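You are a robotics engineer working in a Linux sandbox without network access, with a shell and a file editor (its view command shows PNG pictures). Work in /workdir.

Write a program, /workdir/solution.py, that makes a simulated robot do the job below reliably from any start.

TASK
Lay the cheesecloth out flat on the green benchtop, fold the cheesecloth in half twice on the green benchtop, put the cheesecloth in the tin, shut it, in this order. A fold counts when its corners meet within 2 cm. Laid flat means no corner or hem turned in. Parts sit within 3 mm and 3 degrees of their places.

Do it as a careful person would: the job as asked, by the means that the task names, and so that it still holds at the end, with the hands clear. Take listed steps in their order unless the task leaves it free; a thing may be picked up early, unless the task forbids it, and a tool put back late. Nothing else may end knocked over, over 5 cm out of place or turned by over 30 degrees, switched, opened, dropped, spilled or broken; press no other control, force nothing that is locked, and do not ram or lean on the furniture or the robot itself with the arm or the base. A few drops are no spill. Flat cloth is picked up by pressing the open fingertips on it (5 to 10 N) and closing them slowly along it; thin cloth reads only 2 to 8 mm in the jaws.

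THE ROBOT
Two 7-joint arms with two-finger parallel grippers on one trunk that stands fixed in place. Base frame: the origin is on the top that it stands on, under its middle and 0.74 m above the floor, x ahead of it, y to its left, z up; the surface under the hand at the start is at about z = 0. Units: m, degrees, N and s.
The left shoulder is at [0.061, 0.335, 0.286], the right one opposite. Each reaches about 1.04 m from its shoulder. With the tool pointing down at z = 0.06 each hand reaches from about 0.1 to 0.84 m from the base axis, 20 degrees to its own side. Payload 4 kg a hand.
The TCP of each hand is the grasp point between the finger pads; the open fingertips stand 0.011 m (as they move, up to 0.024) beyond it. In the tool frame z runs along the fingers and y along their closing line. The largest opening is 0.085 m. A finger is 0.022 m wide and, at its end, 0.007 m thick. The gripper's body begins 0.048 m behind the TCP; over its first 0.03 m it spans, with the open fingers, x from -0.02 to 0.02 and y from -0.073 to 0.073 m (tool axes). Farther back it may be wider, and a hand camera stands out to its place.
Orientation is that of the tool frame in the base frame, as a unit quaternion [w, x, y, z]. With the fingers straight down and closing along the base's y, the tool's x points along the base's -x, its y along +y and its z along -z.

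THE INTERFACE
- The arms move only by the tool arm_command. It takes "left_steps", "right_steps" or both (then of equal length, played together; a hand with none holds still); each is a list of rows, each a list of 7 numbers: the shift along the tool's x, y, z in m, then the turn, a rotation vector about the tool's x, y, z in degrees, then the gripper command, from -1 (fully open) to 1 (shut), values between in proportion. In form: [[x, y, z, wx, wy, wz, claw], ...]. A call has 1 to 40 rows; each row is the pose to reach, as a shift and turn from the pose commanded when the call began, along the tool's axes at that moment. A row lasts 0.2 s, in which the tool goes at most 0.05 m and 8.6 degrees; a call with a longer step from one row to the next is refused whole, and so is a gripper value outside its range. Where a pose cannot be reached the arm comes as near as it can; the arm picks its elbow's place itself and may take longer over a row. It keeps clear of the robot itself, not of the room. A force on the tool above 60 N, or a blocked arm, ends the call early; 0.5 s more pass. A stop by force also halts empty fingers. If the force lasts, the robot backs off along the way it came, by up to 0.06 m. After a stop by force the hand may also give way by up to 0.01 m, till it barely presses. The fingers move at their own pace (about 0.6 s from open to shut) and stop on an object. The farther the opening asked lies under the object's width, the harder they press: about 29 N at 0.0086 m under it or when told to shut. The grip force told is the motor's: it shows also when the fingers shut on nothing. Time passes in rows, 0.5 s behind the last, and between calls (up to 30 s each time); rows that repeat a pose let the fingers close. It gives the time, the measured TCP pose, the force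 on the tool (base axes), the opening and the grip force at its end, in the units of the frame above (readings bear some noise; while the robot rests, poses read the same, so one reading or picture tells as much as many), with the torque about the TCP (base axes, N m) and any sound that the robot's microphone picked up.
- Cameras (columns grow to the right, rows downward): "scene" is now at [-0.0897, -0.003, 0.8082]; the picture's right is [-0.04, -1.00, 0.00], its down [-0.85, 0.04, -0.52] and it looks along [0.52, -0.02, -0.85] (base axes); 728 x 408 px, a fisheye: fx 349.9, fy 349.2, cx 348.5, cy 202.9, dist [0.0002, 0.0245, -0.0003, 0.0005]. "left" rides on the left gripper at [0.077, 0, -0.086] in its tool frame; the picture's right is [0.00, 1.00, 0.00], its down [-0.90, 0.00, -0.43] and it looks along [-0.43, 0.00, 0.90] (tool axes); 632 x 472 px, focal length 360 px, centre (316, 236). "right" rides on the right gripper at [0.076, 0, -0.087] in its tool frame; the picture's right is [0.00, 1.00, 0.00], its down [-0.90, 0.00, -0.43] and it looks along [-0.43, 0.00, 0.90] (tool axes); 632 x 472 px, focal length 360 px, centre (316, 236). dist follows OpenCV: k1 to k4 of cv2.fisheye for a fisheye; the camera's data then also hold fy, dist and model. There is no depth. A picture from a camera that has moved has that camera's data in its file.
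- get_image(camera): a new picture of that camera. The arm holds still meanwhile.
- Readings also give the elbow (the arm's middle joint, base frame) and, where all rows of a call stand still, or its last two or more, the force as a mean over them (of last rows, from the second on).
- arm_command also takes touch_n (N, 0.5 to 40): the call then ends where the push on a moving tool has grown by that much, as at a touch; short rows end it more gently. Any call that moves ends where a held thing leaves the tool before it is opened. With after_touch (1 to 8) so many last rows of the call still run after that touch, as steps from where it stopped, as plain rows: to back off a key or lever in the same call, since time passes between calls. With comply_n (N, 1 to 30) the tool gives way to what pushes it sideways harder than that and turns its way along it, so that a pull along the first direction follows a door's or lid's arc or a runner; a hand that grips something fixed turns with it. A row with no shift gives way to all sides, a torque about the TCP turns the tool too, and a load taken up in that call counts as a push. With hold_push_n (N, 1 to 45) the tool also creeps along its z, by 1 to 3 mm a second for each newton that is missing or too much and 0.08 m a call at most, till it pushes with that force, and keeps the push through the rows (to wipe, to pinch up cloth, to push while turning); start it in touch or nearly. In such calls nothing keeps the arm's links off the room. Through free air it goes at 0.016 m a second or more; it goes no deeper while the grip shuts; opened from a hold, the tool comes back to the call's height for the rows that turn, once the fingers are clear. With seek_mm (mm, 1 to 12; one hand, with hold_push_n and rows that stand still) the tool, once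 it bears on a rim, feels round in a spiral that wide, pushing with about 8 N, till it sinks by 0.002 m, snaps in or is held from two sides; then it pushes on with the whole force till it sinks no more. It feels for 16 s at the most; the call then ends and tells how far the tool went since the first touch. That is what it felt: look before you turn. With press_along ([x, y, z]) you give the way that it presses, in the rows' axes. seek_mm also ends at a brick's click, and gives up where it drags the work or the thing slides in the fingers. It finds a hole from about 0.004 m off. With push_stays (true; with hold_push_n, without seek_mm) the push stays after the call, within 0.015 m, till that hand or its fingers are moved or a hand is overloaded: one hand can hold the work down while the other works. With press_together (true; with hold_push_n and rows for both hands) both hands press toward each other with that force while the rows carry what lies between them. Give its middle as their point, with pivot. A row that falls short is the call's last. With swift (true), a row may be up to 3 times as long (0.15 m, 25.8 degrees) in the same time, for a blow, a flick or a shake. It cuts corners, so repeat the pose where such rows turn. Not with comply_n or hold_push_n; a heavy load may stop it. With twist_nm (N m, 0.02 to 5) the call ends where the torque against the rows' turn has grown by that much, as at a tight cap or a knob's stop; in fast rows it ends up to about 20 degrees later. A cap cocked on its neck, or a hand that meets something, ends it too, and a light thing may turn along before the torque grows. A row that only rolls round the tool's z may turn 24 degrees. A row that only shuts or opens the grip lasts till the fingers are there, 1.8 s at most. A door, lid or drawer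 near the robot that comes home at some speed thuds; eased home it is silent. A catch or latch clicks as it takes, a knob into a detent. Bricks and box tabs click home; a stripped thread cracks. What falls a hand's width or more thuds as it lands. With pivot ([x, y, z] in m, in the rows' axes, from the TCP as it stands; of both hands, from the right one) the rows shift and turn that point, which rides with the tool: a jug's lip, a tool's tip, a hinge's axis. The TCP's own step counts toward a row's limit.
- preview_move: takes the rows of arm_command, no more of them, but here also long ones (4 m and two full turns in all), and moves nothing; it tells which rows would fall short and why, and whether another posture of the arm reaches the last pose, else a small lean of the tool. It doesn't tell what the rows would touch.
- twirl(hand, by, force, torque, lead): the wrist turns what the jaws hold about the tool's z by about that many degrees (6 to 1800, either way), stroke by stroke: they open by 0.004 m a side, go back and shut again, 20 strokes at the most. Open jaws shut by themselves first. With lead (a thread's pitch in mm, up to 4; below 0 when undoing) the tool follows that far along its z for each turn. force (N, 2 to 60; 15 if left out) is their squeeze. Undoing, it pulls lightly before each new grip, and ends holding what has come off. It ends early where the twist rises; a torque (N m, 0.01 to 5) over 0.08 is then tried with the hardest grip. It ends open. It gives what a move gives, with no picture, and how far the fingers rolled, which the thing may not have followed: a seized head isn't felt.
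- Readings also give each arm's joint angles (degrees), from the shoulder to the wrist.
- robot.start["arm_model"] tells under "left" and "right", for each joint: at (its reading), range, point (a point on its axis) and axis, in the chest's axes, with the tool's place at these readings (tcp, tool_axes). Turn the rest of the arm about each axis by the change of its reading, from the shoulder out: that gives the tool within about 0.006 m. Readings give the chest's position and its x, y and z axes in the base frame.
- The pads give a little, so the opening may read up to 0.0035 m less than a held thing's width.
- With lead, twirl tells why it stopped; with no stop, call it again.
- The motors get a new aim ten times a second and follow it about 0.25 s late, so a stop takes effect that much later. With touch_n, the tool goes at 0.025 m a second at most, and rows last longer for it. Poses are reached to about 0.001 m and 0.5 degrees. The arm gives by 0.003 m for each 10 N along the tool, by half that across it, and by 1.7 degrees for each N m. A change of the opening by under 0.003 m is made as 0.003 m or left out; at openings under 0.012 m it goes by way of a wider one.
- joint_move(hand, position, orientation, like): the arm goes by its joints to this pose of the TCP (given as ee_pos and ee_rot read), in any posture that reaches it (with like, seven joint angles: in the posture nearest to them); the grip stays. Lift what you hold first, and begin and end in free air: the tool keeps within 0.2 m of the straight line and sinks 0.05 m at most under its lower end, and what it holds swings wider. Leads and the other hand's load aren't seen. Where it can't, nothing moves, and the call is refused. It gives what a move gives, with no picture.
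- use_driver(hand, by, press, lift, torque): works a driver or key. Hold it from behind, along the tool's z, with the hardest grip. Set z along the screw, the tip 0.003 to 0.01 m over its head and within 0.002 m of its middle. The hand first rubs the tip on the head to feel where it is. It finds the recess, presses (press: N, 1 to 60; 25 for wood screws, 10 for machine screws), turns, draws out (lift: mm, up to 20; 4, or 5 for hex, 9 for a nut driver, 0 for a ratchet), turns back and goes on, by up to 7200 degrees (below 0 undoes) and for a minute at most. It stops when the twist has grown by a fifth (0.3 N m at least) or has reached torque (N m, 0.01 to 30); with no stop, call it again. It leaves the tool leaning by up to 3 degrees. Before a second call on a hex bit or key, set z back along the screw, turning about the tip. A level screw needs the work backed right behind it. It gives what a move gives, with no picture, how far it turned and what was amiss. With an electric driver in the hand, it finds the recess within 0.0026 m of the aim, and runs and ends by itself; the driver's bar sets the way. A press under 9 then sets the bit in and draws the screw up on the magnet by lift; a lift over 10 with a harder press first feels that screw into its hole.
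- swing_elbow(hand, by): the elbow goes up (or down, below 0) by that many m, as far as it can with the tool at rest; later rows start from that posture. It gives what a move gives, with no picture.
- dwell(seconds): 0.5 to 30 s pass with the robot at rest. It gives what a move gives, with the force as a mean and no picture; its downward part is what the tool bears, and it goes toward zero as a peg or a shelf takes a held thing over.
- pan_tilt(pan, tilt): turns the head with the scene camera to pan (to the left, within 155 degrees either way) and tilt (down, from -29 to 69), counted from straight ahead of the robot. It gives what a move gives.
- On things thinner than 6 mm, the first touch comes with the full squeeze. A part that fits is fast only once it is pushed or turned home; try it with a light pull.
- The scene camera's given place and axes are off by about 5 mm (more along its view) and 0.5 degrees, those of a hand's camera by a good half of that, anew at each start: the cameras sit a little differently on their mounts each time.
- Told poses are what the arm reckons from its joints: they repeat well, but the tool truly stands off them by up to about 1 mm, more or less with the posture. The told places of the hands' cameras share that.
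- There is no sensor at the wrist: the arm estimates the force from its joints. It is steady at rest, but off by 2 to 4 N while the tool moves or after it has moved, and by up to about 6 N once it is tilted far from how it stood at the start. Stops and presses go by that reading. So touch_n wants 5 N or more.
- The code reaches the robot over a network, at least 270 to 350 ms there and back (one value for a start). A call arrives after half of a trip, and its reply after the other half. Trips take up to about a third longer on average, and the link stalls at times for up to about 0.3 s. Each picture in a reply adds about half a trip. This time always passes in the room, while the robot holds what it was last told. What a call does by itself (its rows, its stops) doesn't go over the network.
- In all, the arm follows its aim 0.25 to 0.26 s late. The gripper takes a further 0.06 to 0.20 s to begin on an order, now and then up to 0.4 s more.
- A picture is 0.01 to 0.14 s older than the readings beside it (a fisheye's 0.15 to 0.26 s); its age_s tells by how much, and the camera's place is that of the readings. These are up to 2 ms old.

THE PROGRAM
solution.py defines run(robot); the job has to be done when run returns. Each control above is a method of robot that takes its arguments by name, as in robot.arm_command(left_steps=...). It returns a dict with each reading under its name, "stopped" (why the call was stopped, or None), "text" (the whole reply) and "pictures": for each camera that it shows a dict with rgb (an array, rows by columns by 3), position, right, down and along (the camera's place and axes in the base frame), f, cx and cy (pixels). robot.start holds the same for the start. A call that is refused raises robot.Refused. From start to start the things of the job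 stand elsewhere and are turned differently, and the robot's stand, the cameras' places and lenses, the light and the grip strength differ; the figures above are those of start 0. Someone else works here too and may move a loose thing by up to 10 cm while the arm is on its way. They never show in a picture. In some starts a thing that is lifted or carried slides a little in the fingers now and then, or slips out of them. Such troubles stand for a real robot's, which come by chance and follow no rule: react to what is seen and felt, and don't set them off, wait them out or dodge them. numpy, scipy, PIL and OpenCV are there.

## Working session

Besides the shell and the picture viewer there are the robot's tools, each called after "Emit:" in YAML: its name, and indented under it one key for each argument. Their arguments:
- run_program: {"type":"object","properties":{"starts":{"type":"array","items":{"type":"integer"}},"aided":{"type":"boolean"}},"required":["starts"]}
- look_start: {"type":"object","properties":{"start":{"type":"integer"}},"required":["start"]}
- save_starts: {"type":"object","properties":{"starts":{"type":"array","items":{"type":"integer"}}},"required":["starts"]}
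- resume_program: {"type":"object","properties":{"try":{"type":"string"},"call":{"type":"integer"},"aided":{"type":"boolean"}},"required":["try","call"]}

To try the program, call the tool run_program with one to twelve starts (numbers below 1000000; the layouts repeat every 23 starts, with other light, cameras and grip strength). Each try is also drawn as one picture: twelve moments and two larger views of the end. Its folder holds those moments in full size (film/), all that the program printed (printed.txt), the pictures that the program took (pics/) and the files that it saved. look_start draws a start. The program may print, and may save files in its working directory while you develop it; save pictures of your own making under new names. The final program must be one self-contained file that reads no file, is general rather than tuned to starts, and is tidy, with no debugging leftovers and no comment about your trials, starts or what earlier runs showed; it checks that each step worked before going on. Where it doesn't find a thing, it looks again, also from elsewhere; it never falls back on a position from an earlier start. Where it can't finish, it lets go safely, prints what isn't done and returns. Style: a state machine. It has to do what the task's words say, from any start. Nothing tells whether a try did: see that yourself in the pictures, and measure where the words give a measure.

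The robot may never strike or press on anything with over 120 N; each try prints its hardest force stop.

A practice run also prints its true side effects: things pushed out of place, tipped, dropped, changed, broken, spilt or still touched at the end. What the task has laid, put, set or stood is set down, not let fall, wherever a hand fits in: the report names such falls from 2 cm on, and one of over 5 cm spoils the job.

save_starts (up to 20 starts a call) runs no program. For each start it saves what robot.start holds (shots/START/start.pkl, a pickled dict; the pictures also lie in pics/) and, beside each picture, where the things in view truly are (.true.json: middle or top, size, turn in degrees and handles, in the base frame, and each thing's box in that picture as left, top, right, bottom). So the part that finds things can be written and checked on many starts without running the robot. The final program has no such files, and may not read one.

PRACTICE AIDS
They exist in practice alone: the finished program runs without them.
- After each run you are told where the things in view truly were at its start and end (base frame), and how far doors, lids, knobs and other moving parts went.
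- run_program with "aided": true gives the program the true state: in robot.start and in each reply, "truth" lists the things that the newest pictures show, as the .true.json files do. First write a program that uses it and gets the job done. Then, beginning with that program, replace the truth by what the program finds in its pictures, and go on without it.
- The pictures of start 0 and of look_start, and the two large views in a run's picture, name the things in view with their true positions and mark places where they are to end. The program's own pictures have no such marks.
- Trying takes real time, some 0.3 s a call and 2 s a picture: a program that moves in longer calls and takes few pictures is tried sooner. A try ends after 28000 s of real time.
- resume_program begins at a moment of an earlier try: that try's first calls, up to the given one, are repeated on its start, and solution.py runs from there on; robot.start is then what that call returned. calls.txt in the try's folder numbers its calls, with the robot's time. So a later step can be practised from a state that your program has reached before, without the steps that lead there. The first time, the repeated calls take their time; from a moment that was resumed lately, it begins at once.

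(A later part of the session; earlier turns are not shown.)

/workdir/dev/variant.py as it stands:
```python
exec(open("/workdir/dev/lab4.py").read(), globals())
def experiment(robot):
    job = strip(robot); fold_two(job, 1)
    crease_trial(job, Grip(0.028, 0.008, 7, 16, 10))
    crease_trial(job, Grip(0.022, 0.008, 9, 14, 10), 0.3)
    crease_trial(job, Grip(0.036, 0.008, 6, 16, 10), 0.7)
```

```bash
cd /workdir; tail -n +301 src/4*.py; cat dev/9_dev.py
```

```text
        """See whether the lid sits level, low and square in the tin."""
        eyes, seat = self.eyes, self.seat()
        lid = eyes.lid = eyes.measure(eyes.lid, True, eyes.hand)[0]
        if (length(lid.centre - seat.centre) > 0.008 or abs(wrap(lid.yaw - seat.yaw, 90)) > 3
                or lid.z > seat.z + 0.0035 or lid.tilt() > 1.2):
            raise Setback("the lid does not sit in the tin")
        self.done = 5
        return self.finish

    def finish(self):
        with suppress(Setback):
            self.arms.travel({hand: rest_pose(hand) for hand in HANDS})
        print("Done: the cloth is folded twice and lies in the shut tin.")

    # ------------------------------------------------------------ handling the cloth

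    def look_at_cloth(self):
        """The cloth as a hand camera sees it from above, or None where it is not on the benchtop."""
        eyes, cloth = self.eyes, None
        for attempt in range(4):
            if self.expected is None:
                cloth = eyes.search_cloth()
                if cloth is None:
                    return None
                self.expected = cloth.centre, self.place.yaw
            centre, yaw = self.expected
            height = (0.6, 0.5, 0.42)[len(self.folds)] if attempt == 0 else 0.62
            view = eyes.look_down(centre, height, yaw, 180.0)
            if eyes.boxes_moved(view):
                raise Lost("the tin or the lid has moved")
            cloth = eyes.cloth_in(view, centre, 0.36, 0.001)
            if cloth and (cloth.whole or attempt >= 2):
                return cloth
            if cloth:
                a, b, c, _ = bounding_rectangle(cloth.outline)
                self.expected = (a + c) / 2, heading(min(b - a, c - b, key=length))
            else:
                self.expected = None
        return cloth

    def approach(self, poses):
        """Bring these hands over their poses, and the other one out of the way."""
        idle = {hand: rest_pose(hand) for hand in HANDS if hand not in poses}
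        self.arms.travel({**idle, **{hand: pose.but(z=0.065) for hand, pose in poses.items()}})

    def pinch(self, pinches):
        """Press the open fingers on the cloth, close them along it, and make sure that they hold it."""
        arms = self.arms
        grip = min((pinch.grip for pinch in pinches.values()), key=lambda grip: grip.push)
        self.approach({hand: pinch.pose for hand, pinch in pinches.items()})
        arms.move({hand: pinch.pose.but(z=0.002 + tip_height(pinch.pose.gap, grip.tilt) if grip.rock else 0.006) for hand, pinch in pinches.items()}, touch=14)
        if max(arms.pose[hand].z for hand in pinches) > 0.035:
            raise Setback("the fingers met something above the cloth")
        arms.send([arms.all(pinches)] * (5 if grip.rock else 4), hold_push_n=grip.push)
        arms.send([{hand: pinch.closing(arms.pose[hand], share) for hand, pinch in pinches.items()}
                   for share in (*np.linspace(0, 1, 9 if grip.rock else 5)[1:], 1.0)], hold_push_n=grip.push)
        arms.move(Leg({hand: arms.pose[hand].but(z=arms.pose[hand].z + 0.02, lean=pinch.untilted() if grip.rock else arms.pose[hand].lean)
                       for hand, pinch in pinches.items()}, 0.01 if grip.rock else 0.04), within=1.0)
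        if min(map(arms.opening, pinches)) < EMPTY:
            raise Setback("the fingers closed on nothing")

    def carry(self, *legs):
        """Move with a load, which must stay in the fingers."""
        hands = {hand for leg in legs for hand in leg.poses}
        if not self.arms.move(*legs, watch=True) or min(map(self.arms.opening, hands)) < EMPTY:
            raise Setback("the load slipped out of the fingers")

    def release(self, hands, sweep, slide=0.0, height=0.04):
        """Open the fingers, sliding meanwhile, and sweep on to tip the pleat that they held outward."""
        opened = {hand: pose.shifted(slide) for hand, pose in self.arms.all(hands, gap=max(0.03, 2 * length(slide))).items()}
        swept = {hand: pose.shifted(sweep) for hand, pose in opened.items()}
        self.arms.move(Leg(opened, rows=3), Leg(swept, 0.008), {hand: pose.but(z=height) for hand, pose in swept.items()})

    def unpinch(self, hand, pinch, outward):
        """Undo a pinch: the inner finger pins the cloth while the outer one draws the pleat out."""
        pose, gap = self.arms.pose[hand], pinch.grip.bite
        if pose.z > 0.016:
            self.arms.move(Leg({hand: pose.but(z=0.01)}, 0.01))
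        self.open_along({hand: replace(pinch, pose=pose.shifted(outward * gap / 2, gap=gap), anchor=pose.xy)})
        self.arms.lift([hand], 0.07)

    def smooth_hem(self, holds, outward):
        """Iron the pleats out of the hem that the hands have just let go of at these poses."""
        strokes = {}
        for hand, pose in holds.items():
            options = strokes_at(hand, pose.xy + (BITE + 0.004) * outward, heading(outward), STROKE.bite)
            stroke = min(options, key=lambda option: abs(option.pose.yaw - pose.yaw))
            if abs(stroke.pose.yaw - pose.yaw) < 45 and stroke.cost < 1 and fingers_fit(stroke, self.eyes):
                strokes[hand] = stroke
        if strokes:
            self.stroke(strokes)

    def stroke(self, strokes):
        """Press the shut fingers on the cloth and open them so that only the outer one moves."""
        shut = {hand: stroke.pose.but(xy=stroke.anchor, gap=0.0) for hand, stroke in strokes.items()}
        self.arms.move(Leg({hand: pose.but(z=0.04) for hand, pose in shut.items()}, rows=3),
                       Leg({hand: pose.but(z=0.007 + 0.002 * len(self.folds) ** 2) for hand, pose in shut.items()}, 0.015))
        self.open_along(strokes)
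        self.arms.lift(strokes, 0.04)

    def open_along(self, strokes):
        arms = self.arms
        arms.send([arms.all(strokes)] * 4, hold_push_n=STROKE.push)
        arms.send([{hand: arms.pose[hand].shifted((stroke.pose.xy - stroke.anchor) * share, gap=stroke.pose.gap * share,
                                                  z=arms.pose[hand].z - retreat(stroke.pose.gap * share))
                    for hand, stroke in strokes.items()} for share in (*np.linspace(0.125, 1, 8), 1.0)], hold_push_n=STROKE.push)

    def lay(self, yaws):
        """Hang the cloth up, draw it taut between the hands, and lay it down away from the robot."""
        arms, place = self.arms, self.place

        def poses(span, stage):
            return {hand: place.holding(hand, span, yaws[hand], stage)[1] for hand in HANDS}

        def held_span():
            return length(arms.pose["left"].xy - arms.pose["right"].xy)

        top = place.stages()[0]
        room = min(clearance(place.outline(), box.outline()) for box in (self.eyes.tin, self.eyes.lid))
        widest = next((span for span in np.arange(min(WIDEST_HOLD, CLOTH + 2 * room - 0.06), CLOTH, -0.02)
                       if all(place.holding(hand, span, yaws[hand], top)[0] < 0.8 for hand in HANDS)), CLOTH)
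        self.carry(Leg(arms.all(z=0.1), 0.025))
        if held_span() < NARROWEST_HOLD:
            apart = unit(arms.pose["left"].xy - arms.pose["right"].xy) * (NARROWEST_HOLD - held_span()) / 2
            if not arms.move(Leg({hand: arms.pose[hand].shifted(SIDE[hand] * apart) for hand in HANDS}, 0.004), touch=8):
                self.open_and_rise(["right"], 0.04, 0.03)
                arms.travel({"right": rest_pose("right")})
                return self.trail("left")
        self.carry(Leg(poses(np.clip(held_span() - 0.008, NARROWEST_HOLD, widest), top), 0.03))
        span = widest if arms.move(Leg(poses(widest, top), 0.004), touch=6) else held_span() - 0.006
        a_hem = span < CLOTH - 0.005
        self.carry(*(Leg(poses(span, stage), 0.025 if stage[0] else 0.01)
                     for stage in place.stages(HEM_DROP if a_hem else DIAGONAL_DROP)))
        holds = arms.all()
        self.last_held = np.array([pose.xy for pose in holds.values()])
        self.release(HANDS, 0.02 * direction(place.yaw))
        if a_hem:
            self.smooth_hem(holds, direction(place.yaw))

    def single_pinch(self):
        """A hand and a good tip for it alone, or else the middle of the cloth."""
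        options = [(pinch.cost - tip.merit + 0.2 * self.dice.standard_normal(), hand, pinch) for tip in self.cloth.tips()
                   for hand in HANDS for pinch in tip_pinches(hand, tip, 0, self.stalls % 2 == 1)]
        options += [(pinch.cost + 2, hand, pinch) for hand in HANDS for inward in (0, 90)
                    for pinch in pinches_at(hand, self.cloth.centre, inward, TOP_LAYER)]
        options = [option for option in options if option[2].cost < 1.2 and fingers_fit(option[2], self.eyes)]
        if not options:
            raise Stuck("the cloth is out of reach")
        return min(options, key=lambda option: option[0])[1:]

    def pull_out(self, hand, pinch):
        """Hang the cloth up by one point and trail it slantwise over the workplace."""
        self.pinch({hand: pinch})
        self.trail(hand)

    def trail(self, hand):
        middle = easiest_yaw(hand, self.place.centre)
        yaw = float(np.clip(self.arms.pose[hand].yaw, middle - 90, middle + 90))
        path = [eased(hand, Pose(self.place.point(ahead, SIDE[hand] * left), z, yaw, 0.0), z < 0.1)[1]
                for ahead, left, z in ((-0.13, -0.15, 0.40), (0.0, 0.0, 0.2), (0.1, 0.13, 0.04), (0.12, 0.15, 0.008))]
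        self.carry(Leg({hand: eased(hand, self.arms.pose[hand].but(z=0.3, lean=(0.0, 0.0)), False)[1]}, 0.03),
                   Leg({hand: path[0]}, 0.03, arc=True), *(Leg({hand: pose}, 0.025) for pose in path[1:]))
        self.release([hand], 0.02 * direction(self.place.yaw))

    def fold_over(self, fold, style):
        """Carry the pinched hem over, so high that the cloth hangs and drags nothing along."""
        self.folds.append(fold.across)
        self.expected, self.ironings, self.ends_tried = (fold.outline.mean(axis=0), heading(fold.across)), 0, []
        self.sliding = None
        self.last_held, self.held_a_hem = fold.outline[2:], len(self.folds) == 1
        starts = self.arms.all(fold.pinches)
        self.carry(*(Leg({hand: between(starts[hand], top, share).but(z=z) for hand, top in fold.tops.items()}, 0.02)
                     for share, z in ((0.35, 0.48 * style.height), (1.0, style.height))),
                   *(Leg({hand: between(fold.tops[hand], goal, share).but(z=z + 0.0002 * length(goal.lean))
                          for hand, goal in fold.goals.items()}, step)
                     for share, z, step in ((0.6, 0.48 * style.height, 0.02), (0.94, style.rest + 0.012, 0.02), (1.0, style.rest, 0.007))))
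        self.release(list(fold.pinches), style.sweep * fold.across, style.slide * fold.across)

    def make_way(self, moves, cost_there):
        """The state that goes on where the next step cannot be done as the folded cloth lies."""
        self.sliding = plan_sliding(self.corners, moves, cost_there, self.eyes)
        return self.slide if self.sliding else self.start_over()

    def start_over(self):
        """The state that begins to lay the cloth flat anew."""
        self.done = 0
        if len(self.folds) == 2 and self.cloth.area < 0.4 * CLOTH ** 2:
            return self.unfold
        self.folds = []
        return self.spread

    # ------------------------------------------------------------ handling the lid

    def seat(self):
        """The lid as it lies in the shut tin."""
        return replace(self.eyes.tin, size=LID, z=TIN_RIM + LID_PLATE - LID_PLUG, slope=(0.0, 0.0))

    def move_lid(self, hand, spot, obstacles):
        """Put the lid on a free spot, carrying it no higher than the things on the way demand."""
        eyes = self.eyes
        eyes.lid, _ = eyes.measure(eyes.lid, True, hand)
        _, start, end = lid_grip(hand, eyes.lid, spot)
        free = all(clearance(outline, other) > 0.005 for _, outline in lid_way(hand, eyes.lid, start, end)
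                   for other in (eyes.tin.outline(), *obstacles))
        self.carry_lid(hand, spot, 0.015 if free else 0.075)

    def carry_lid(self, hand, goal, height):
        """Take the lid by its knob, carry it with its underside at that height, and set it down at the goal."""
        arms, eyes = self.arms, self.eyes
        _, start, end = lid_grip(hand, eyes.lid, goal)
        arms.travel({hand: start.but(z=start.z + 0.042)})
        if not arms.move({hand: start}, touch=14):
            raise Setback("the fingers met something at the knob")
        arms.move(Leg({hand: start.but(gap=KNOB + 0.01)}), Leg({hand: start.but(gap=0.0)}, rows=2))
        if abs(arms.opening(hand) - KNOB) > 0.004:
            raise Setback("the knob is not between the fingers")
        start, end = start.but(gap=0.0), end.but(gap=0.0)
        above = max(end.z - goal.z + LID_PLATE + height, start.z + 0.012)
        try:
            self.carry(Leg({hand: start.but(z=above)}, 0.015),
                       *(Leg({hand: pose.but(z=above)}, 0.025) for pose, _ in lid_way(hand, eyes.lid, start, end)[1:]),
                       Leg({hand: end.but(z=min(above, end.z + 0.014))}, 0.015, rows=3))
        except Setback:
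            eyes.lid = replace(eyes.lid, centre=arms.pose[hand].xy, yaw=eyes.lid.yaw + arms.pose[hand].yaw - start.yaw)
            raise
        eyes.lid = goal
        arms.move(Leg({hand: end.but(z=end.z - 0.001)}, 0.003), touch=20)
        self.open_and_rise([hand], 0.075, 0.1)

    # ------------------------------------------------------------ letting go

    def open_and_rise(self, hands, gap, by):
        self.arms.move(Leg(self.arms.all(hands, gap=gap), rows=2), within=1.0)
        self.arms.lift(hands, by)

    def let_go(self):
        """Lower whatever the hands hold until it rests, open them and lift them clear."""
        arms = self.arms
        try:
            for hand in HANDS:
                if arms.gap[hand] == 0 and arms.opening(hand) > EMPTY and arms.pose[hand].z > 0.015:
                    arms.move({hand: arms.pose[hand].but(z=min(arms.pose[hand].z, 0.12))}, within=1.0)
                    arms.move({hand: arms.pose[hand].but(z=0.012)}, touch=14, within=1.0)
            for hand in HANDS:
                if arms.pose[hand].z < 0.13 or arms.gap[hand] == 0:
                    self.open_and_rise([hand], max(arms.gap[hand], arms.opening(hand) + 0.03), max(0.0, 0.13 - arms.pose[hand].z))
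        except (Setback, self.robot.Refused) as trouble:
            print(f"letting go: {trouble}")


def run(robot):
    Job(robot).run()


# ================================================================ development only
import os, time, traceback, json, pickle
_log = open("log.txt", "w")
def say(*a): print(*a, file=_log, flush=True)
def _r(a, n=3): return np.round(np.asarray(a, float), n).tolist()
def claim(name):
    for i in range(1000):
        try: os.mkdir('/tmp/claim_%s_%d' % (name, i)); return i
        except FileExistsError: pass
class Spy:
    def __init__(s, robot): s.r = robot; s.start = robot.start; s.Refused = robot.Refused; s.truth = {}; s.t = 0; s.n = 0; s.keep(robot.start)
    def keep(s, r):
        s.t = r.get("t", s.t)
        for a in r.get("truth", []) or []:
            old = s.truth.get(a["name"])
            if old and a["name"] == "tin" and length(np.subtract(old["centre"], a["centre"])) > 0.0025: say("  TINMOVED", old["centre"], a["centre"])
            s.truth[a["name"]] = a
    def __getattr__(s, name):
        def call(**k):
            try: r = getattr(s.r, name)(**k)
            except s.Refused as e: say("    REFUSED", name, k.get("hand"), e); raise
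            s.keep(r); s.n += 1
            if name == "arm_command":
                hs = [h for h in HANDS if h + "_steps" in k]
                say("    #%d t=%.1f rows=%d" % (s.n, r["t"], len(k[hs[0] + "_steps"])), {a: b for a, b in k.items() if "steps" not in a} or "", (r["stopped"] or "")[:70],
                    *[(h[0], _r(r[h + "_ee_pos"]), _r(r[h + "_force"], 0), r[h + "_opening"], [round(r[h + "_joint angles"][q]) for q in (0, 1, 2)]) for h in hs], *[l[:200] for l in r["text"].split("\n") if "out of reach" in l or "short" in l])
            else: say("    #%d" % s.n, name, {a: _r(b) if isinstance(b, list) else b for a, b in k.items()})
            return r
        return call
def cloth_truth():
    c = SPY.truth.get("cheesecloth")
    return c and {k: c.get(k) for k in ("own_corners", "lies_open", "top_z")}
def wrap_method(cls, name, before=None, after=None):
    old = getattr(cls, name)
    def new(self, *a, **k):
        if before: before(self, *a, **k)
        r = old(self, *a, **k)
        if after: after(self, r, *a, **k)
        return r
    new.__name__ = name; setattr(cls, name, new)
_shots = [0]
def draw_cloth(cloth, tag, marks=()):
    im = np.exp(np.dstack([cloth.seen.light + cloth.seen.not_red - cloth.seen.not_blue, cloth.seen.light + cloth.seen.not_red + 0.27, cloth.seen.light])) * 90
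    im = np.ascontiguousarray(np.uint8(np.clip(im * cloth.seen.valid[..., None], 0, 255))); g = cloth.grid
    pt = lambda p: tuple(map(int, g.cells(p)))
    for t in cloth.tips()[:8]: cv2.circle(im, pt(t.xy), int(4 + 8 * max(0, t.merit)), (0, 255, 255), 1)
    c = cloth_truth()
    for p in (c["own_corners"] if c else []): cv2.drawMarker(im, pt(p[:2]), (0, 0, 255), cv2.MARKER_CROSS, 9, 1)
    for h, p in marks:
        d = direction(p.inward) * p.pose.gap / 2; cv2.line(im, pt(p.pose.xy - d), pt(p.pose.xy + d), (255, 0, 0) if h == "left" else (255, 255, 0), 3)
    im = np.ascontiguousarray(im[::-1, ::-1].transpose(1, 0, 2)); k = (len(im) - 560) // 2
    cv2.imwrite("v%02d_%s.png" % (_shots[0], tag), im[k:-k, k:-k] if k > 0 else im)
def describe(cloth):
    try:
        q = cloth.corners()
        say("  SHAPE area %.4f whole %s sides %s blunt %s wavy %.4f creases %d corners %s" % (cloth.area, cloth.whole, _r([length(b - a) for a, b in sides(q)], 4), _r(cloth.blunting(q)), cloth.waviness(q), len(cloth.creases(0.006)), _r(q)))
    except Exception as e: say("  SHAPE area %.4f" % cloth.area, e)
    say("  TRUE", json.dumps(cloth_truth()))
def after_look(job, cloth):
    _shots[0] += 1
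    if cloth:
        describe(cloth); draw_cloth(cloth, "cloth")
        pickle.dump(dict(outline=cloth.outline, truth=cloth_truth(), bench=job.eyes.bench, tin=vars(job.eyes.tin), lid=vars(job.eyes.lid), place=vars(job.place), folds=job.folds,
                         origin=cloth.grid.origin, step=cloth.grid.step, values=np.float16(cloth.seen.values), valid=cloth.seen.valid), open("c%02d.pkl" % _shots[0], "wb"))
def after_measure(eyes, r, box, is_lid, hand):
    b = r[0]; t = SPY.truth.get("blue tin lid" if is_lid else "tin")
    say("  BOX", "lid" if is_lid else "tin", hand, _r(b.centre, 4), "z %.4f tilt %.2f" % (b.z, b.tilt()), t and ("err", _r((b.centre - t["centre"][:2]) * 1000, 1), round(wrap(b.yaw - t["yaw"], 90), 2), "true", t["centre"], t.get("tilt")))
def after_tin(job, r):
    _shots[0] += 1
    if job.cloth: describe(job.cloth); draw_cloth(job.cloth, "tin")
for _n in Job.VISITS: wrap_method(Job, _n, before=lambda job, _n=_n: say("STATE", _n, "t=%.1f" % SPY.t, "real=%.0f" % (time.time() - T0)))
wrap_method(Job, "look_at_cloth", after=after_look)
wrap_method(Job, "check_tin", after=after_tin)
wrap_method(Job, "pinch", before=lambda job, p, *a: (draw_cloth(job.cloth, "cloth", p.items()), say("  PINCH", [(h, _r(x.anchor), round(x.inward), round(x.pose.yaw), _r(x.pose.lean, 0), round(x.cost, 2), x.grip is TOP_LAYER) for h, x in p.items()])))
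wrap_method(Job, "release", before=lambda job, *a, **k: say("  HELD", json.dumps(cloth_truth())))
wrap_method(Job, "make_room", after=lambda job, r: say("  PLACE", job.place, "bench", _r(job.eyes.bench), "mount", {h: _r(m, 4) for h, m in job.eyes.mount.items()}, "lid", job.eyes.lid, SPY.truth.get("green benchtop")))
wrap_method(Eyes, "measure", after=after_measure)
_print = print
def print(*a, **k):
    if "file" not in k: say("PRINT", *a)
    else: _print(*a, **k)
def run(robot):
    global SPY, T0
    SPY, T0 = Spy(robot), time.time()
    exec(open("/workdir/dev/variant.py").read(), globals())
    try: globals().get("experiment", lambda r: Job(r).run())(SPY)
    except Exception: say("CRASH", traceback.format_exc())
    say("END t=%.1f real=%.0f" % (SPY.t, time.time() - T0), json.dumps(cloth_truth()), SPY.truth.get("blue tin lid"), SPY.truth.get("tin"))
def setup(robot, run):
    """A job as it stood in that earlier try, from its log."""
    text = open("/workdir/runs/%s/log.txt" % run).read(); line = [l for l in text.split("\n") if "PLACE" in l][-1]
    job = Job(robot); e = job.eyes; array = np.array
    job.place = eval(re.search(r"Workplace\(.*?run_up=[\d.]+\)", line).group(0)); e.bench = np.array(eval(re.search(r"bench (\[\[.*?\]\])", line).group(1)))
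    e.mount = {h: np.array(m) for h, m in eval(re.search(r"mount (\{.*?\})", line).group(1)).items()}; e.hand = list(e.mount)[0]
    e.lid = eval(re.search(r"lid (Box\(.*?slope=.*?\)\))", line).group(1))
    t = [a for a in json.load(open("/workdir/shots/%d/pics/000_scene.true.json" % (int(run.split("start")[1]) % 23)))["things"] if a["name"] == "tin"][0]
    e.tin = Box(np.array(t["centre"][:2]), t["yaw"], TIN, TIN_RIM); job.expected = job.place.centre, job.place.yaw
    return job
def _vary(name, **choices):
    """Before each visit of that state, set these globals to the next of their choices."""
    count = [0]
    def before(job, *a):
        k = _k + count[0]; count[0] += 1; kw = {}
        for key, values in choices.items():
            kw[key] = values[k % len(values)]; k //= len(values)
        flat = {}
        for key, value in kw.items(): flat.update(value if isinstance(value, dict) else {key: value})
        for key, value in flat.items():
            if key in globals(): globals()[key] = value
            else:
                o = {"fold_once": FIRST, "fold_again": SECOND, "stow": CREASE}[name]
                setattr(o.grip if key in Grip.__annotations__ and name != "stow" else o, key, value)
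        say("  VARY", name, flat)
    wrap_method(Job, name, before=before)
def stop_at(*names, real=900):
    def before(job, *a, _n=None):
        if _n in names or time.time() - T0 > real: raise Stuck("enough")
    for n in Job.VISITS: wrap_method(Job, n, before=lambda job, _n=n: before(job, _n=_n))
wrap_method(Job, "release", after=lambda job, *a, **k: say("  RELEASED", json.dumps(cloth_truth())))
wrap_method(Job, "pinch", after=lambda job, r, p, *a: say("  OPENING", *["%.1f" % (1000 * job.arms.opening(h)) for h in p]))
def close_up(job, corner, inward, tag, z=0.0):
    """A close picture of a corner, for the checks."""
    with suppress(Setback):
        view = job.eyes.look_down(corner + 0.008 * inward, 0.21 + z, heading(inward), 45.0)
        pickle.dump(dict(rgb=view.lens["rgb"], lens={k: v for k, v in view.lens.items() if k != "rgb"}, position=view.position, axes=view.axes, bench=view.bench_colour, corner=corner, corners=job.corners, inward=inward, folds=job.folds, tag=tag, truth=cloth_truth()), open("k%03d.pkl" % SPY.n, "wb"))
        say("  CLOSE", SPY.n, tag, json.dumps(cloth_truth()))
def _K():
    c = cloth_truth()
    if not c: return "K?"
    c = np.array(c["own_corners"]); D = c[:, None] - c[None]; return "K%d/%d" % (1000 * np.linalg.norm(D, axis=2).max(), 1000 * np.linalg.norm(D[..., :2], axis=2).max())
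def keep_view(view, tag, **more):
    pickle.dump(dict(rgb=view.lens["rgb"], lens={k: v for k, v in view.lens.items() if k != "rgb"}, position=view.position, axes=view.axes, bench=view.bench_colour, tag=tag, truth=cloth_truth(), **more), open("k%03d.pkl" % SPY.n, "wb"))
_last_view = [None]
wrap_method(Eyes, "view", after=lambda eyes, view, camera: _last_view.__setitem__(0, view))
def after_gap(eyes, gap, corner, outward):
    c = cloth_truth(); n = 2 if not c or c["lies_open"] > 0.38 else 4; k = ""
    if c:
        t = np.array(c["own_corners"]); t = t[np.argsort(np.linalg.norm(t[:, :2] - corner, axis=1))[:n]]; D = t[:, None] - t[None]
        k = "K%d/%d" % (1000 * np.linalg.norm(D, axis=2).max(), 1000 * np.linalg.norm(D[..., :2], axis=2).max())
    keep_view(_last_view[0], "f1" if n == 2 else "f2", corner=corner, inward=-outward); say("  GAP", SPY.n, "D%d" % (1000 * gap), k)
wrap_method(Eyes, "corner_gap", after=after_gap)
```

```bash
cd /workdir; grep -n -i "pat\b\|def pat\|pat(" dev/*.py | head -20; cat dev/lab4.py; cat dev/g2.py; cat dev/kk.py; cat dev/st.py
```

```text
dev/e13.py:41:    pat(x, h, x.corners()[:, :2].mean(0) + (C - x.corners()[:, :2].mean(0)) * 0.12, 0.004)
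dev/e13.py:45:def pat(x, h, p, z0=0., gap=0.0):
dev/e13.py:47:    x.go({h: P.but(z=0.05)}, {h: P.but(z=0.02 + z0), 'step': 0.015}, {h: P.but(z=z0), 'step': 0.007}, {h: P.but(z=z0), 'rows': 2}, tag='pat')
dev/e13.py:48:    x.go({h: P.but(z=0.05), 'step': 0.02}); x.say('PAT', spread(x.corners()), x.corners().tolist())
dev/e13.py:52:    pat(x, 'right', np.array([0.595, 0.151]) - [[0.013, 0.01], [0.015, 0.02], [0.013, 0.01]][v], gap=[0, 0.02, 0][v])
dev/e13.py:53:    if v == 0: pat(x, 'right', np.array([0.595, 0.151]) - [0.013, 0.025])
dev/e15.py:16:def pat(x, h, p, z0=0., gap=0.0, hold=2):
dev/e15.py:19:    x.go({h: P.but(z=0.05), 'step': 0.02}); x.say('PAT', spread(x.corners()), x.corners().tolist())
dev/e15.py:25:    pat(x, 'right', K1 - 0.013, z0=-0.004 if v == 0 else 0., hold=25 if v == 0 else 2)
dev/kk.py:11:        if l.startswith('  NOTE pat'): out.append('pat('+','.join(l.split()[3:]).replace('K','')+')')
exec(open("/workdir/dev/lab3.py").read(), globals())
def feel(job, hand, u, anchor, tag):
    r = job.arms.reading; p = job.arms.pose[hand]; v = leftward(u); f = np.array(r[hand + "_force"]); t = np.array(r[hand + "_ft_torque"])
    say("  NOTE", tag, hand[0], "in%d" % heading(u), "lean u%.2f v%.2f" % (-p.lean @ u, p.lean @ v), "tip u%.1f z%.1f" % (1000 * (p.xy - anchor) @ u, 1000 * p.z), "F u%.1f v%.1f z%.1f" % (f[:2] @ u, f[:2] @ v, f[2]), "T v%.3f u%.3f" % (t[:2] @ v, t[:2] @ u), "op%.1f" % (1000 * job.arms.opening(hand)))
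def end_pinch(job, hand, sign, share, grip, axis):
    c = job.corners; a, b = max(sides(c), key=lambda s: leftward(s[1] - s[0]) @ (sign * axis)); u = leftward(unit(b - a))
    if (a - b) @ job.folds[0] < 0: a, b = b, a
    return min(pinches_at(hand, a + share * (b - a) + grip.bite * u, heading(u), grip), key=lambda p: p.cost), u
def trial(job, hand, sign, share, axis, tilt=2.4, pre="none", rows=9, bite=0.035, push=22, rock=5.6, d=0.005, margin=0.009):
    arms = job.arms; grip = Grip(bite, margin, tilt, rock, push)
    pinch, u = end_pinch(job, hand, sign, share, grip, axis)
    if pinch.cost > 0.6 or not fingers_fit(pinch, job.eyes): return None
    c = np.array(cloth_truth()["own_corners"]); c = c[np.argsort(np.linalg.norm(c[:, :2] - pinch.anchor, axis=1))[:2]]; c = c[np.argsort(c[:, 2])]
    start = pinch.pose.shifted(-d * u) if pre != "none" else pinch.pose
    if pre == "light": start = start.but(lean=pinch.untilted())
    job.approach({hand: start}); arms.move({hand: start.but(z=0.001 + 0.002 * (pre == "light"))}, touch=14)
    if pre == "light":
        arms.send([arms.all([hand])] * 3, hold_push_n=5); now = arms.pose[hand]
        arms.send([{hand: now.shifted(d * u * s)} for s in (0.33, 0.66, 1, 1)], hold_push_n=5); now = arms.pose[hand]
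        arms.send([{hand: now.but(lean=now.lean - tilt * u)}] * 5, hold_push_n=push)
    else:
        arms.send([arms.all([hand])] * 5, hold_push_n=push); now = arms.pose[hand]
        if pre == "full": arms.send([{hand: now.shifted(d * u * s)} for s in (0.33, 0.66, 1, 1)], hold_push_n=push)
    f0 = np.array(arms.reading[hand + "_force"][:2]) @ u; t0 = (arms.pose[hand].xy - pinch.anchor) @ u
    stopped = arms.send([{hand: pinch.closing(arms.pose[hand], s)} for s in (*np.linspace(0, 1, rows)[1:], 1.0)], hold_push_n=push)[1]
    f1 = np.array(arms.reading[hand + "_force"][:2]) @ u; o1 = arms.opening(hand); t1 = (arms.pose[hand].xy - pinch.anchor) @ u
    arms.move(Leg({hand: arms.pose[hand].but(z=arms.pose[hand].z + 0.02, lean=pinch.untilted())}, 0.01), within=1.0)
    say("  TRIAL", json.dumps(dict(hand=hand, sign=sign, share=share, tilt=tilt, pre=pre, rows=rows, bite=bite, push=push, rock=rock, d=d, margin=margin, radial=round(float(unit(pinch.anchor - SHOULDER[hand][:2]) @ u), 2), f0=round(f0, 1), f1=round(f1, 1), t0=round(1000 * t0, 1), t1=round(1000 * t1, 1),
        shut=round(1000 * o1, 1), op=round(1000 * arms.opening(hand), 1), stopped=bool(stopped), true=[int(1000 * (pinch.anchor - q[:2]) @ u) for q in c], n=SPY.n)))
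    return pinch, u
def crease_trial(job, grip, share=0.5, hand="left"):
    arms = job.arms; mid, u = crease_of(job.corners, job.folds[1]); edge = mid + (0.5 - share) * 0.175 * job.folds[0]
    p = min(pinches_at(hand, edge + grip.bite * u, heading(u), grip), key=lambda p: p.cost)
    say("  NOTE", grip, share); job.pinch({hand: p}); mark(job, "pinched", hand)
    now = arms.pose[hand]
    job.carry(Leg({hand: now.shifted(-0.02 * u, z=0.04)}, 0.015), Leg({hand: now.shifted(-0.06 * u, z=0.07)}, 0.015)); mark(job, "high op%.1f" % (1000 * arms.opening(hand)), hand)
    job.carry(Leg({hand: now.shifted(-0.11 * u, z=0.018)}, 0.015), Leg({hand: now.shifted(-0.12 * u, z=0.012)}, 0.012))
    job.release([hand], -0.012 * u); mark(job, "released")
    job.expected = job.expected[0] - 0.1 * u, job.expected[1]; look(job); twist(job, 0.1 * u, 0)
import glob,re,json,sys,numpy as np
# per fold 2: offsets of the four layers (bottom, second, third, top) in (along fold 2, toward loose edge, z)
def tr(l): return np.array(json.loads(l[l.index('{"own'):])['own_corners'])
for run in sys.argv[1].split(','):
  for d in sorted(glob.glob('/workdir/runs/%s_start*'%run), key=lambda s:int(s.split('start')[-1])):
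    L=open(d+'/log.txt').read().split('\n'); flat=None; last=None
    for i,l in enumerate(L):
        if l.startswith('  TRUE') and 'own' in l: last=tr(l)
        if l.startswith('STATE fold_once'):
            flat=last
            try: held1=tr(next(x for x in L[i:i+16] if x.startswith('  RELEASED')))
            except StopIteration: continue
            mv=np.linalg.norm(held1[:,:2]-flat[:,:2],axis=1)>0.2
        if l.startswith('STATE fold_again'):
            s=last; seg=L[i+1:]; seg=seg[:next((k for k,x in enumerate(seg) if x.startswith('STATE')),len(seg))]
            op=[x.split()[1] for x in seg if x.startswith('  OPENING')]; vary=[x[7:] for x in seg if x.startswith('  VARY')]
            try: h=tr(next(x for x in seg if x.startswith('  HELD'))); r=tr(next(x for x in seg if x.startswith('  RELEASED')))
            except StopIteration: print(d[-11:],'no release',op); continue
            m2=np.linalg.norm(r[:,:2]-s[:,:2],axis=1)>0.15
            try: order=[np.flatnonzero(a&b)[0] for a,b in ((~mv,~m2),(mv,~m2),(mv,m2),(~mv,m2))]
            except IndexError: print(d[-11:],'odd',op); continue
            u=(s[~m2].mean(0)-s[m2].mean(0))[:2]; u/=np.linalg.norm(u); v=np.array([-u[1],u[0]]); v*=np.sign(v@(flat[~mv].mean(0)-flat[mv].mean(0))[:2])
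            o=r[order[:2],:2].mean(0); f=lambda c:' '.join('(%4d%4d%3d)'%(1000*(p[:2]-o)@u,1000*(p[:2]-o)@v,1000*p[2]) for p in c)
            D=r[:,None]-r[None]; pre=(s[order[3]]-s[order[2]])[:2]; sh=(o-s[order[:2],:2].mean(0))
            print('%-12s'%d.split('/')[-1].replace('start',''),'%-10s'%','.join(op),'pre(%3d%3d)'%(-1000*pre@u,1000*pre@v),'base(%3d%3d)'%(1000*sh@u,1000*sh@v),'held',f(h[order[2:]]),'| end',f(r[order]),'K%d/%d'%(1000*np.linalg.norm(D,axis=2).max(),1000*np.linalg.norm(D[...,:2],axis=2).max()),*vary)
import glob,re,json,sys,numpy as np
AB={'spread':'s','unfold':'U','iron':'i','slide':'>','take_out':'OUT','shut':'shut','finish':'FIN','survey':'sv','make_room':'','bring_lid':'bl'}
for d in sorted(glob.glob('/workdir/runs/%s_start*'%sys.argv[1]), key=lambda s:int(s.split('start')[-1])):
    out=[]
    for l in open(d+'/log.txt'):
        if l.startswith('STATE'):
            st=l.split()[1]
            if AB.get(st): out.append(AB[st])
        if l.startswith('  OPENING') and st in('fold_once','fold_again','stow'): out.append({'fold_once':'F1','fold_again':'F2','stow':'ST'}[st]+('' if st=='fold_once' else '['+','.join(l.split()[1:])+']'))
        if l.startswith('  GAP'): out.append(''.join(l.split()[2:]))
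        if l.startswith('  NOTE pat'): out.append('pat('+','.join(l.split()[3:]).replace('K','')+')')
        if l.startswith('  NOTE') and st=='stow' and l.split()[1] in('down','unpinched'): out.append(l.split()[1][0]+l.split()[2])
        if l.startswith('PRINT') or l.startswith('CRASH') or 'TINMOVED' in l: out.append('<'+l.strip().replace('PRINT ','').replace('Stopped, as ','').replace('the load slipped out of the fingers','slip').replace('the fingers closed on nothing','empty').split('. Not')[0].split('Done:')[0][:56]+'>')
        if l.startswith('END'): out.append(' '.join(l.split()[1:3]))
    print(d.split('start')[-1]+':',re.sub(r'\bs( s\b)+',lambda m:'s%d'%m.group(0).count('s'),' '.join(out)))
import glob,json,sys,numpy as np
def tr(l): return np.array(json.loads(l[l.index('{"own'):])['own_corners'])
for run in sys.argv[1].split(','):
  for d in sorted(glob.glob('/workdir/runs/%s_start*'%run)):
    L=open(d+'/log.txt').read().split('\n'); last=None
    for i,l in enumerate(L):
        if l.startswith('  TRUE') and 'own' in l: last=tr(l)
        if l.startswith('STATE stow'):
            seg=L[i+1:]; seg=seg[:next((k for k,x in enumerate(seg) if x.startswith('STATE')),len(seg))]
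            p=[x for x in seg if x.startswith('  PINCH')]
            if not p: continue
            h,anchor,inw,yaw,lean,cost,_=eval(p[0][8:])[0]; u=np.array([np.cos(np.radians(inw)),np.sin(np.radians(inw))]); v=np.array([-u[1],u[0]]); v*=np.sign(v@(last[:,:2].mean(0)-anchor))
            o=np.argsort(last[:,2]); print(d[-3:],h,'lean',lean,'ops',[x.split(', [')[2].split('], ')[1] for x in seg if x.startswith('    #') and 'rows' in x][-6:])
            for tag,c in [('before',last)]+[(x.split()[0],tr(x)) for x in seg if x.startswith(('  HELD','  RELEASED'))]:
                D=c[:,None]-c[None]; c=c[o]; print('   %-9s'%tag,' '.join('(%4d%4d%3d)'%(1000*(q-c[0])[:2]@u,1000*(q-c[0])[:2]@v,1000*q[2]) for q in c),'K%d/%d'%(1000*np.linalg.norm(D,axis=2).max(),1000*np.linalg.norm(D[...,:2],axis=2).max()))
```

```bash
cd /workdir; python3 dev/g2.py 101 2>&1 | head -70; python3 dev/kk.py 101 | cut -c1-600 | head -40
```

```text
345: sv <make_room: the knob is not between the fingers> sv s <spread: slip> s F1 D45K44/44 D26K29/29 i D0K13/2 D0K19/14 <enough> t=652.5 real=1313
346: sv s3 F1 D2K10/2 D0K6/3 > ST[3.1] <enough> t=625.0 real=1448
347: sv s3 i F1 D0K7/7 D3K6/6 ST[3.6] <enough> t=645.4 real=1400
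348: sv s2 F1 D14K17/17 D0K7/6 i D16K18/18 D0K7/6 i D15K18/18 D0K7/6 s2 F1 D24K15/15 D4K10/7 i D10K13/13 D4K10/7 <enough> t=639.9 real=1471
349: sv s2 i F1 D3K5/5 D1K5/5 > ST[2.2] <enough> t=642.0 real=1493
353: sv s2 F1 D3K3/3 D0K5/4 > ST[2.1] <enough> t=536.9 real=1240
354: sv s2 i s i F1 D6K23/18 D0K8/7 <enough> t=624.7 real=1370
355: sv s2 F1 D7K8/8 D0K5/4 > ST[3.2] <enough> t=601.9 real=1503
357: sv <make_room: the knob is not between the fingers> sv s2 F1 D8K10/10 D0K16/16 > ST[3.5] <enough> t=632.7 real=1485
358: sv s2 F1 s3 F1 D0K8/8 D24K25/23 i D0K8/8 D7K15/10 > ST[2.8] <enough> t=669.8 real=1607
364: sv s3 F1 D10K16/10 D0K6/5 i D1K9/2 D0K5/4 <enough> t=594.7 real=1430
366: sv <make_room: the knob is not between the fingers> sv s <spread: empty> s3 i i s2 i i s2 i i s <spread: slip> s <spread: slip> s <enough> t=744.9 real=1672
```

```bash
cd /workdir; grep -l "NOTE pat" runs/*/log.txt | head -20; grep -h "NOTE pat" runs/*/log.txt | head -40; grep -rn -i "pat\b" /tmp/src_092/*.py /tmp/src_099/*.py dev/lab*.py dev/variant_087.py | head; ls /tmp/*.py
```

```text
runs/096_start324/log.txt
runs/096_start326/log.txt
runs/096_start330/log.txt
runs/096_start332/log.txt
runs/096_start333/log.txt
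runs/096_start335/log.txt
  NOTE pat K18/18 K18/18 K18/18
  NOTE pat K18/18 K18/18 K18/18
  NOTE pat K10/7 K11/6 K10/7
  NOTE pat K10/7 K8/8 K9/7
  NOTE pat K17/13 K16/14 K16/13
  NOTE pat K17/13 K14/14 K17/14
  NOTE pat K19/15 K15/14 K18/14
  NOTE pat K19/15 K14/14 K17/15
  NOTE pat K22/19 K17/16 K18/16
  NOTE pat K22/19 K15/14 K17/15
  NOTE pat K22/16 K20/15 K22/16
  NOTE pat K22/16 K13/13 K20/15
  NOTE pat K15/13 K15/14 K16/14
  NOTE pat K15/13 K15/15 K16/15
/tmp/a.py
/tmp/e1.py
/tmp/e2.py
/tmp/e3.py
/tmp/ed.py
/tmp/ff.py
/tmp/lay.py
/tmp/q.py
/tmp/sol.py
/tmp/sp.py
/tmp/tb.py
/tmp/variant77.py
/tmp/z.py
```

```bash
cd /workdir; python3 dev/g2.py 087,088,089,090,091,092,093,094,095,096 2>&1 | cut -c1-220 | head -120
```

```text
087_1        6.4        pre(  2 -1) base( -4  0) held ( -47   0 31) ( -57 -10 21) | end (  -1   0  1) (   1   0  2) (   6   5  8) (   0   0 19) K18/9
087_12       3.2        pre(  0-26) base(  3  0) held ( -19   7 41) ( -75 -55 16) | end (   0 -12  1) (   0  12  3) (  -2   9 21) ( -17 -13 16) K33/31
087_13       6.8        pre( 12  0) base( -7  0) held ( -23  -7 38) ( -62  -6 16) | end (  -2  -2  1) (   2   2  2) (   0  -1  4) (  -1   4 22) K22/7
087_13       8.8        pre(  1 -5) base( -6 -2) held ( -24   2 52) ( -22  -2 38) | end (  10   4  6) ( -10  -4  6) (  10  14  6) (  -8   9 26) K28/28
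087_14       6.1        pre(  0  3) base(  2  0) held ( -70 -70 44) ( -62 -92 48) | end (   0   0  1) (   0   0  2) (   0  -3 11) (   3 -20 12) K23/21
087_14       2.4        pre( -5 -7) base(  0  3) held ( -62 -10 21) ( -77 -70 20) | end (   0   2  5) (   0  -2 11) (   4   1 16) ( -16  -7 10) K24/23
087_15       3.6        pre( -2  9) base( -9  0) held ( -33 -72  2) ( -19 -27 52) | end (   1   0  1) (  -1   0  2) ( -34 -70  3) (  -9  -9 22) K78/78
087_16       6.3        pre(  1 -4) base(  4 -1) held ( -67 -10 37) ( -80 -65 15) | end (  -1   3  2) (   1  -3  2) (   0   4  7) (  -9  -5 28) K28/12
087_16       6.7        pre(  3-12) base( -1 -1) held ( -52   0 25) ( -60 -17 19) | end (   0  -5  1) (   0   5  2) (   1   6 12) (  -7  -4 14) K16/13
087_17       4.0        pre( -1  1) base( -8  0) held ( -60 -21 33) ( -42 -62 46) | end (   0  -3  1) (   0   3  1) (  10   2 13) (   5 -15 12) K22/19
087_17       4.4        pre(  1  0) base( 11 -2) held ( -34 -12 51) ( -80 -36 34) | end (   0  -4  4) (   0   4  6) (   2   7  6) (  -1  -2 19) K17/12
087_18       6.0        pre(  0  2) base(  2 -1) held ( -58  -7 27) ( -59   0 21) | end (   0  -1  1) (   0   1  2) (   3   0  3) (  -5   5  6) K11/10
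087_19       3.3        pre( -9  0) base(  0 -2) held ( -37  -1 43) ( -32  -4 25) | end (   1   2  1) (  -1  -2  3) (  12   4 14) ( -26   4 13) K39/39
087_19       4.1        pre( -4  1) base( -5  0) held ( -51  -4  6) ( -90 -50  9) | end (   3  -3  3) (  -3   3  2) (   8   3  6) ( -75 -54  7) K102/102
087_19       5.6        pre( -8 -1) base( -1  0) held ( -44   1 31) ( -65 -14 30) | end (   1   0  1) (  -1   0  3) (   3   4 10) ( -15   6  8) K19/19
087_20       3.7        pre( -5 -1) base( -3  0) held ( -52  -3 39) ( -77 -38  5) | end (   0   1  1) (   0  -1  3) (   4   7  5) ( -73 -42  7) K92/92
087_21       2.8        pre( -3  1) base( -1  0) held ( -45  -6 38) ( -84 -56 24) | end (   1  -1  1) (  -1   1  1) (  10  -1  8) ( -26   2 15) K38/38
087_21       6.7        pre(  0  3) base(  0  0) held ( -38 -12 38) ( -28 -21 42) | end (   0  -4  1) (   0   4  2) (  -6  -1  4) ( -10   0 16) K19/12
087_22       6.3        pre(  0  0) base(  2  0) held ( -42  -1 43) ( -68  -6 10) | end (   0   2  1) (   0  -2  3) (  -1   7  5) (  -9   3 23) K24/11
088_23       4.4        pre(  6  1) base( -9  0) held ( -74  -6 16) ( -87 -16  8) | end (  -2  -2  1) (   2   2  3) (  16   8  2) ( -72   3 12) K89/89
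088_start24 no release ['8.1']
088_start24 no release ['3.1']
088_start27 no release ['3.6']
088_27       4.4        pre( -3  1) base(  7  2) held (-102 -21  9) (-102 -29  7) | end (   0  -1  2) (   0   1  3) (  20   4  1) (  13  -1 13) K21/21
088_start29 no release ['3.1']
088_start34 no release ['3.4']
088_start34 no release ['4.2']
088_start36 no release ['3.2']
088_36       4.4        pre(  2 -4) base( 54  2) held (-127   0 28) (-134  -6 20) | end (   6   7  1) (  -6  -7 10) (  -2  16 13) ( -19  11 26) K36/26
088_37       6.5        pre(  0  2) base( -9  0) held ( -64  -8 22) ( -86 -34 29) | end (   1   0  1) (  -1   0  4) (  11  -7  7) (  -5  -5  6) K17/17
088_39       4.9        pre(  0 -3) base( -7 -1) held ( -92 -11 16) ( -94 -24  8) | end (  -1   2  1) (   1  -2  2) (  10   9 11) ( -25   0 40) K47/37
088_start43 no release ['4.1']
088_start44 no release ['34.3']
088_start44 no release ['12.0']
088_start45 no release ['3.3']
088_45       4.8        pre(  7 -4) base( 56 -1) held (-146  -5 31) (-158 -36 16) | end (  -4   2  1) (   4  -2  1) ( -44  15 24) ( -72   0 25) K81/78
088_295      4.6        pre( -2 -1) base( 17  4) held ( -80  -9 31) ( -76 -12 27) | end (   2   1  2) (  -2  -1 12) (  12  -2 10) ( -26 -13 33) K46/40
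96_start322 no release ['2.8']
96_start322 no release ['4.4']
96_start322 no release ['3.2']
096_322      6.8        pre(  2 -4) base( 43  8) held ( -98  -6 36) (-109 -27 21) | end (  -1  -6  1) (   1   6 10) (   3   3 10) ( -29 -13 43) K51/37
096_324      6.4        pre( -1 -1) base( -1 -1) held ( -42   3 39) ( -52  -9 41) | end (   0  -8  1) (   0   8  1) (   7   8  2) (  -1   7  8) K18/18
096_324      6.8        pre( -3-10) base( -6  0) held ( -47   0 40) ( -62 -32 30) | end (  -2   1  1) (   2  -1  6) (   5   9  7) (  -4  -5 14) K19/18
96_start325 no release ['4.1']
96_start325 no release ['4.1']
096_326      6.9        pre(  3 -4) base(  1  0) held ( -60  -2 18) ( -62  -5 12) | end (   0   0  7) (   0   0  8) (  -1   7 12) (  -4   2 15) K9/7
96_start327 no release ['3.2']
96_start327 no release ['3.2']
096_327      8.4        pre(  1 11) base( -4  0) held ( -58 -16 23) ( -69 -11  9) | end (   0   0  1) (   0   0  4) (  14  -4  8) (   9   6 12) K16/14
96_start328 no release ['3.9']
096_328      8.1        pre(  3 -4) base( 42  3) held ( -72  -5 38) (-182   5  3) | end (  -3   1  1) (   3  -1  6) (  -8 -11 18) (-141   6  2) K145/145
96_start328 no release ['2.9']
96_start328 no release ['4.4']
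096_330      5.9        pre(  3 -6) base(  0  0) held ( -65 -14 45) ( -64 -19 39) | end (   0   0  1) (   0   0  6) (   4  12 11) (   0   4 18) K17/13
096_332      6.7        pre(  3 -9) base( -4  1) held ( -51 -14 59) ( -55 -31 51) | end (  -3   5  1) (   3  -5  9) (   4   9 15) (   1  -3 18) K19/14
096_333      6.3        pre(  3-13) base( -5 -1) held ( -45   0 27) ( -51 -16 15) | end (  -1   0  1) (   1   0  3) (  10   5 11) (   4  -9 20) K22/16
96_start335 no release []
096_335      6.1        pre(  1  5) base( -5  0) held ( -59 -11 37) ( -67 -13 14) | end (   1  -6  1) (  -1   6  1) (   4   6  2) (  -1   6 10) K15/13
96_start335 no release ['3.2']
96_start335 no release ['2.9']
96_start336 no release ['3.1']
96_start336 no release []
96_start336 no release ['2.7']
96_start336 no release ['2.3']
96_start336 no release ['4.3']
96_start336 no release ['3.5']
96_start336 no release ['2.7']
```

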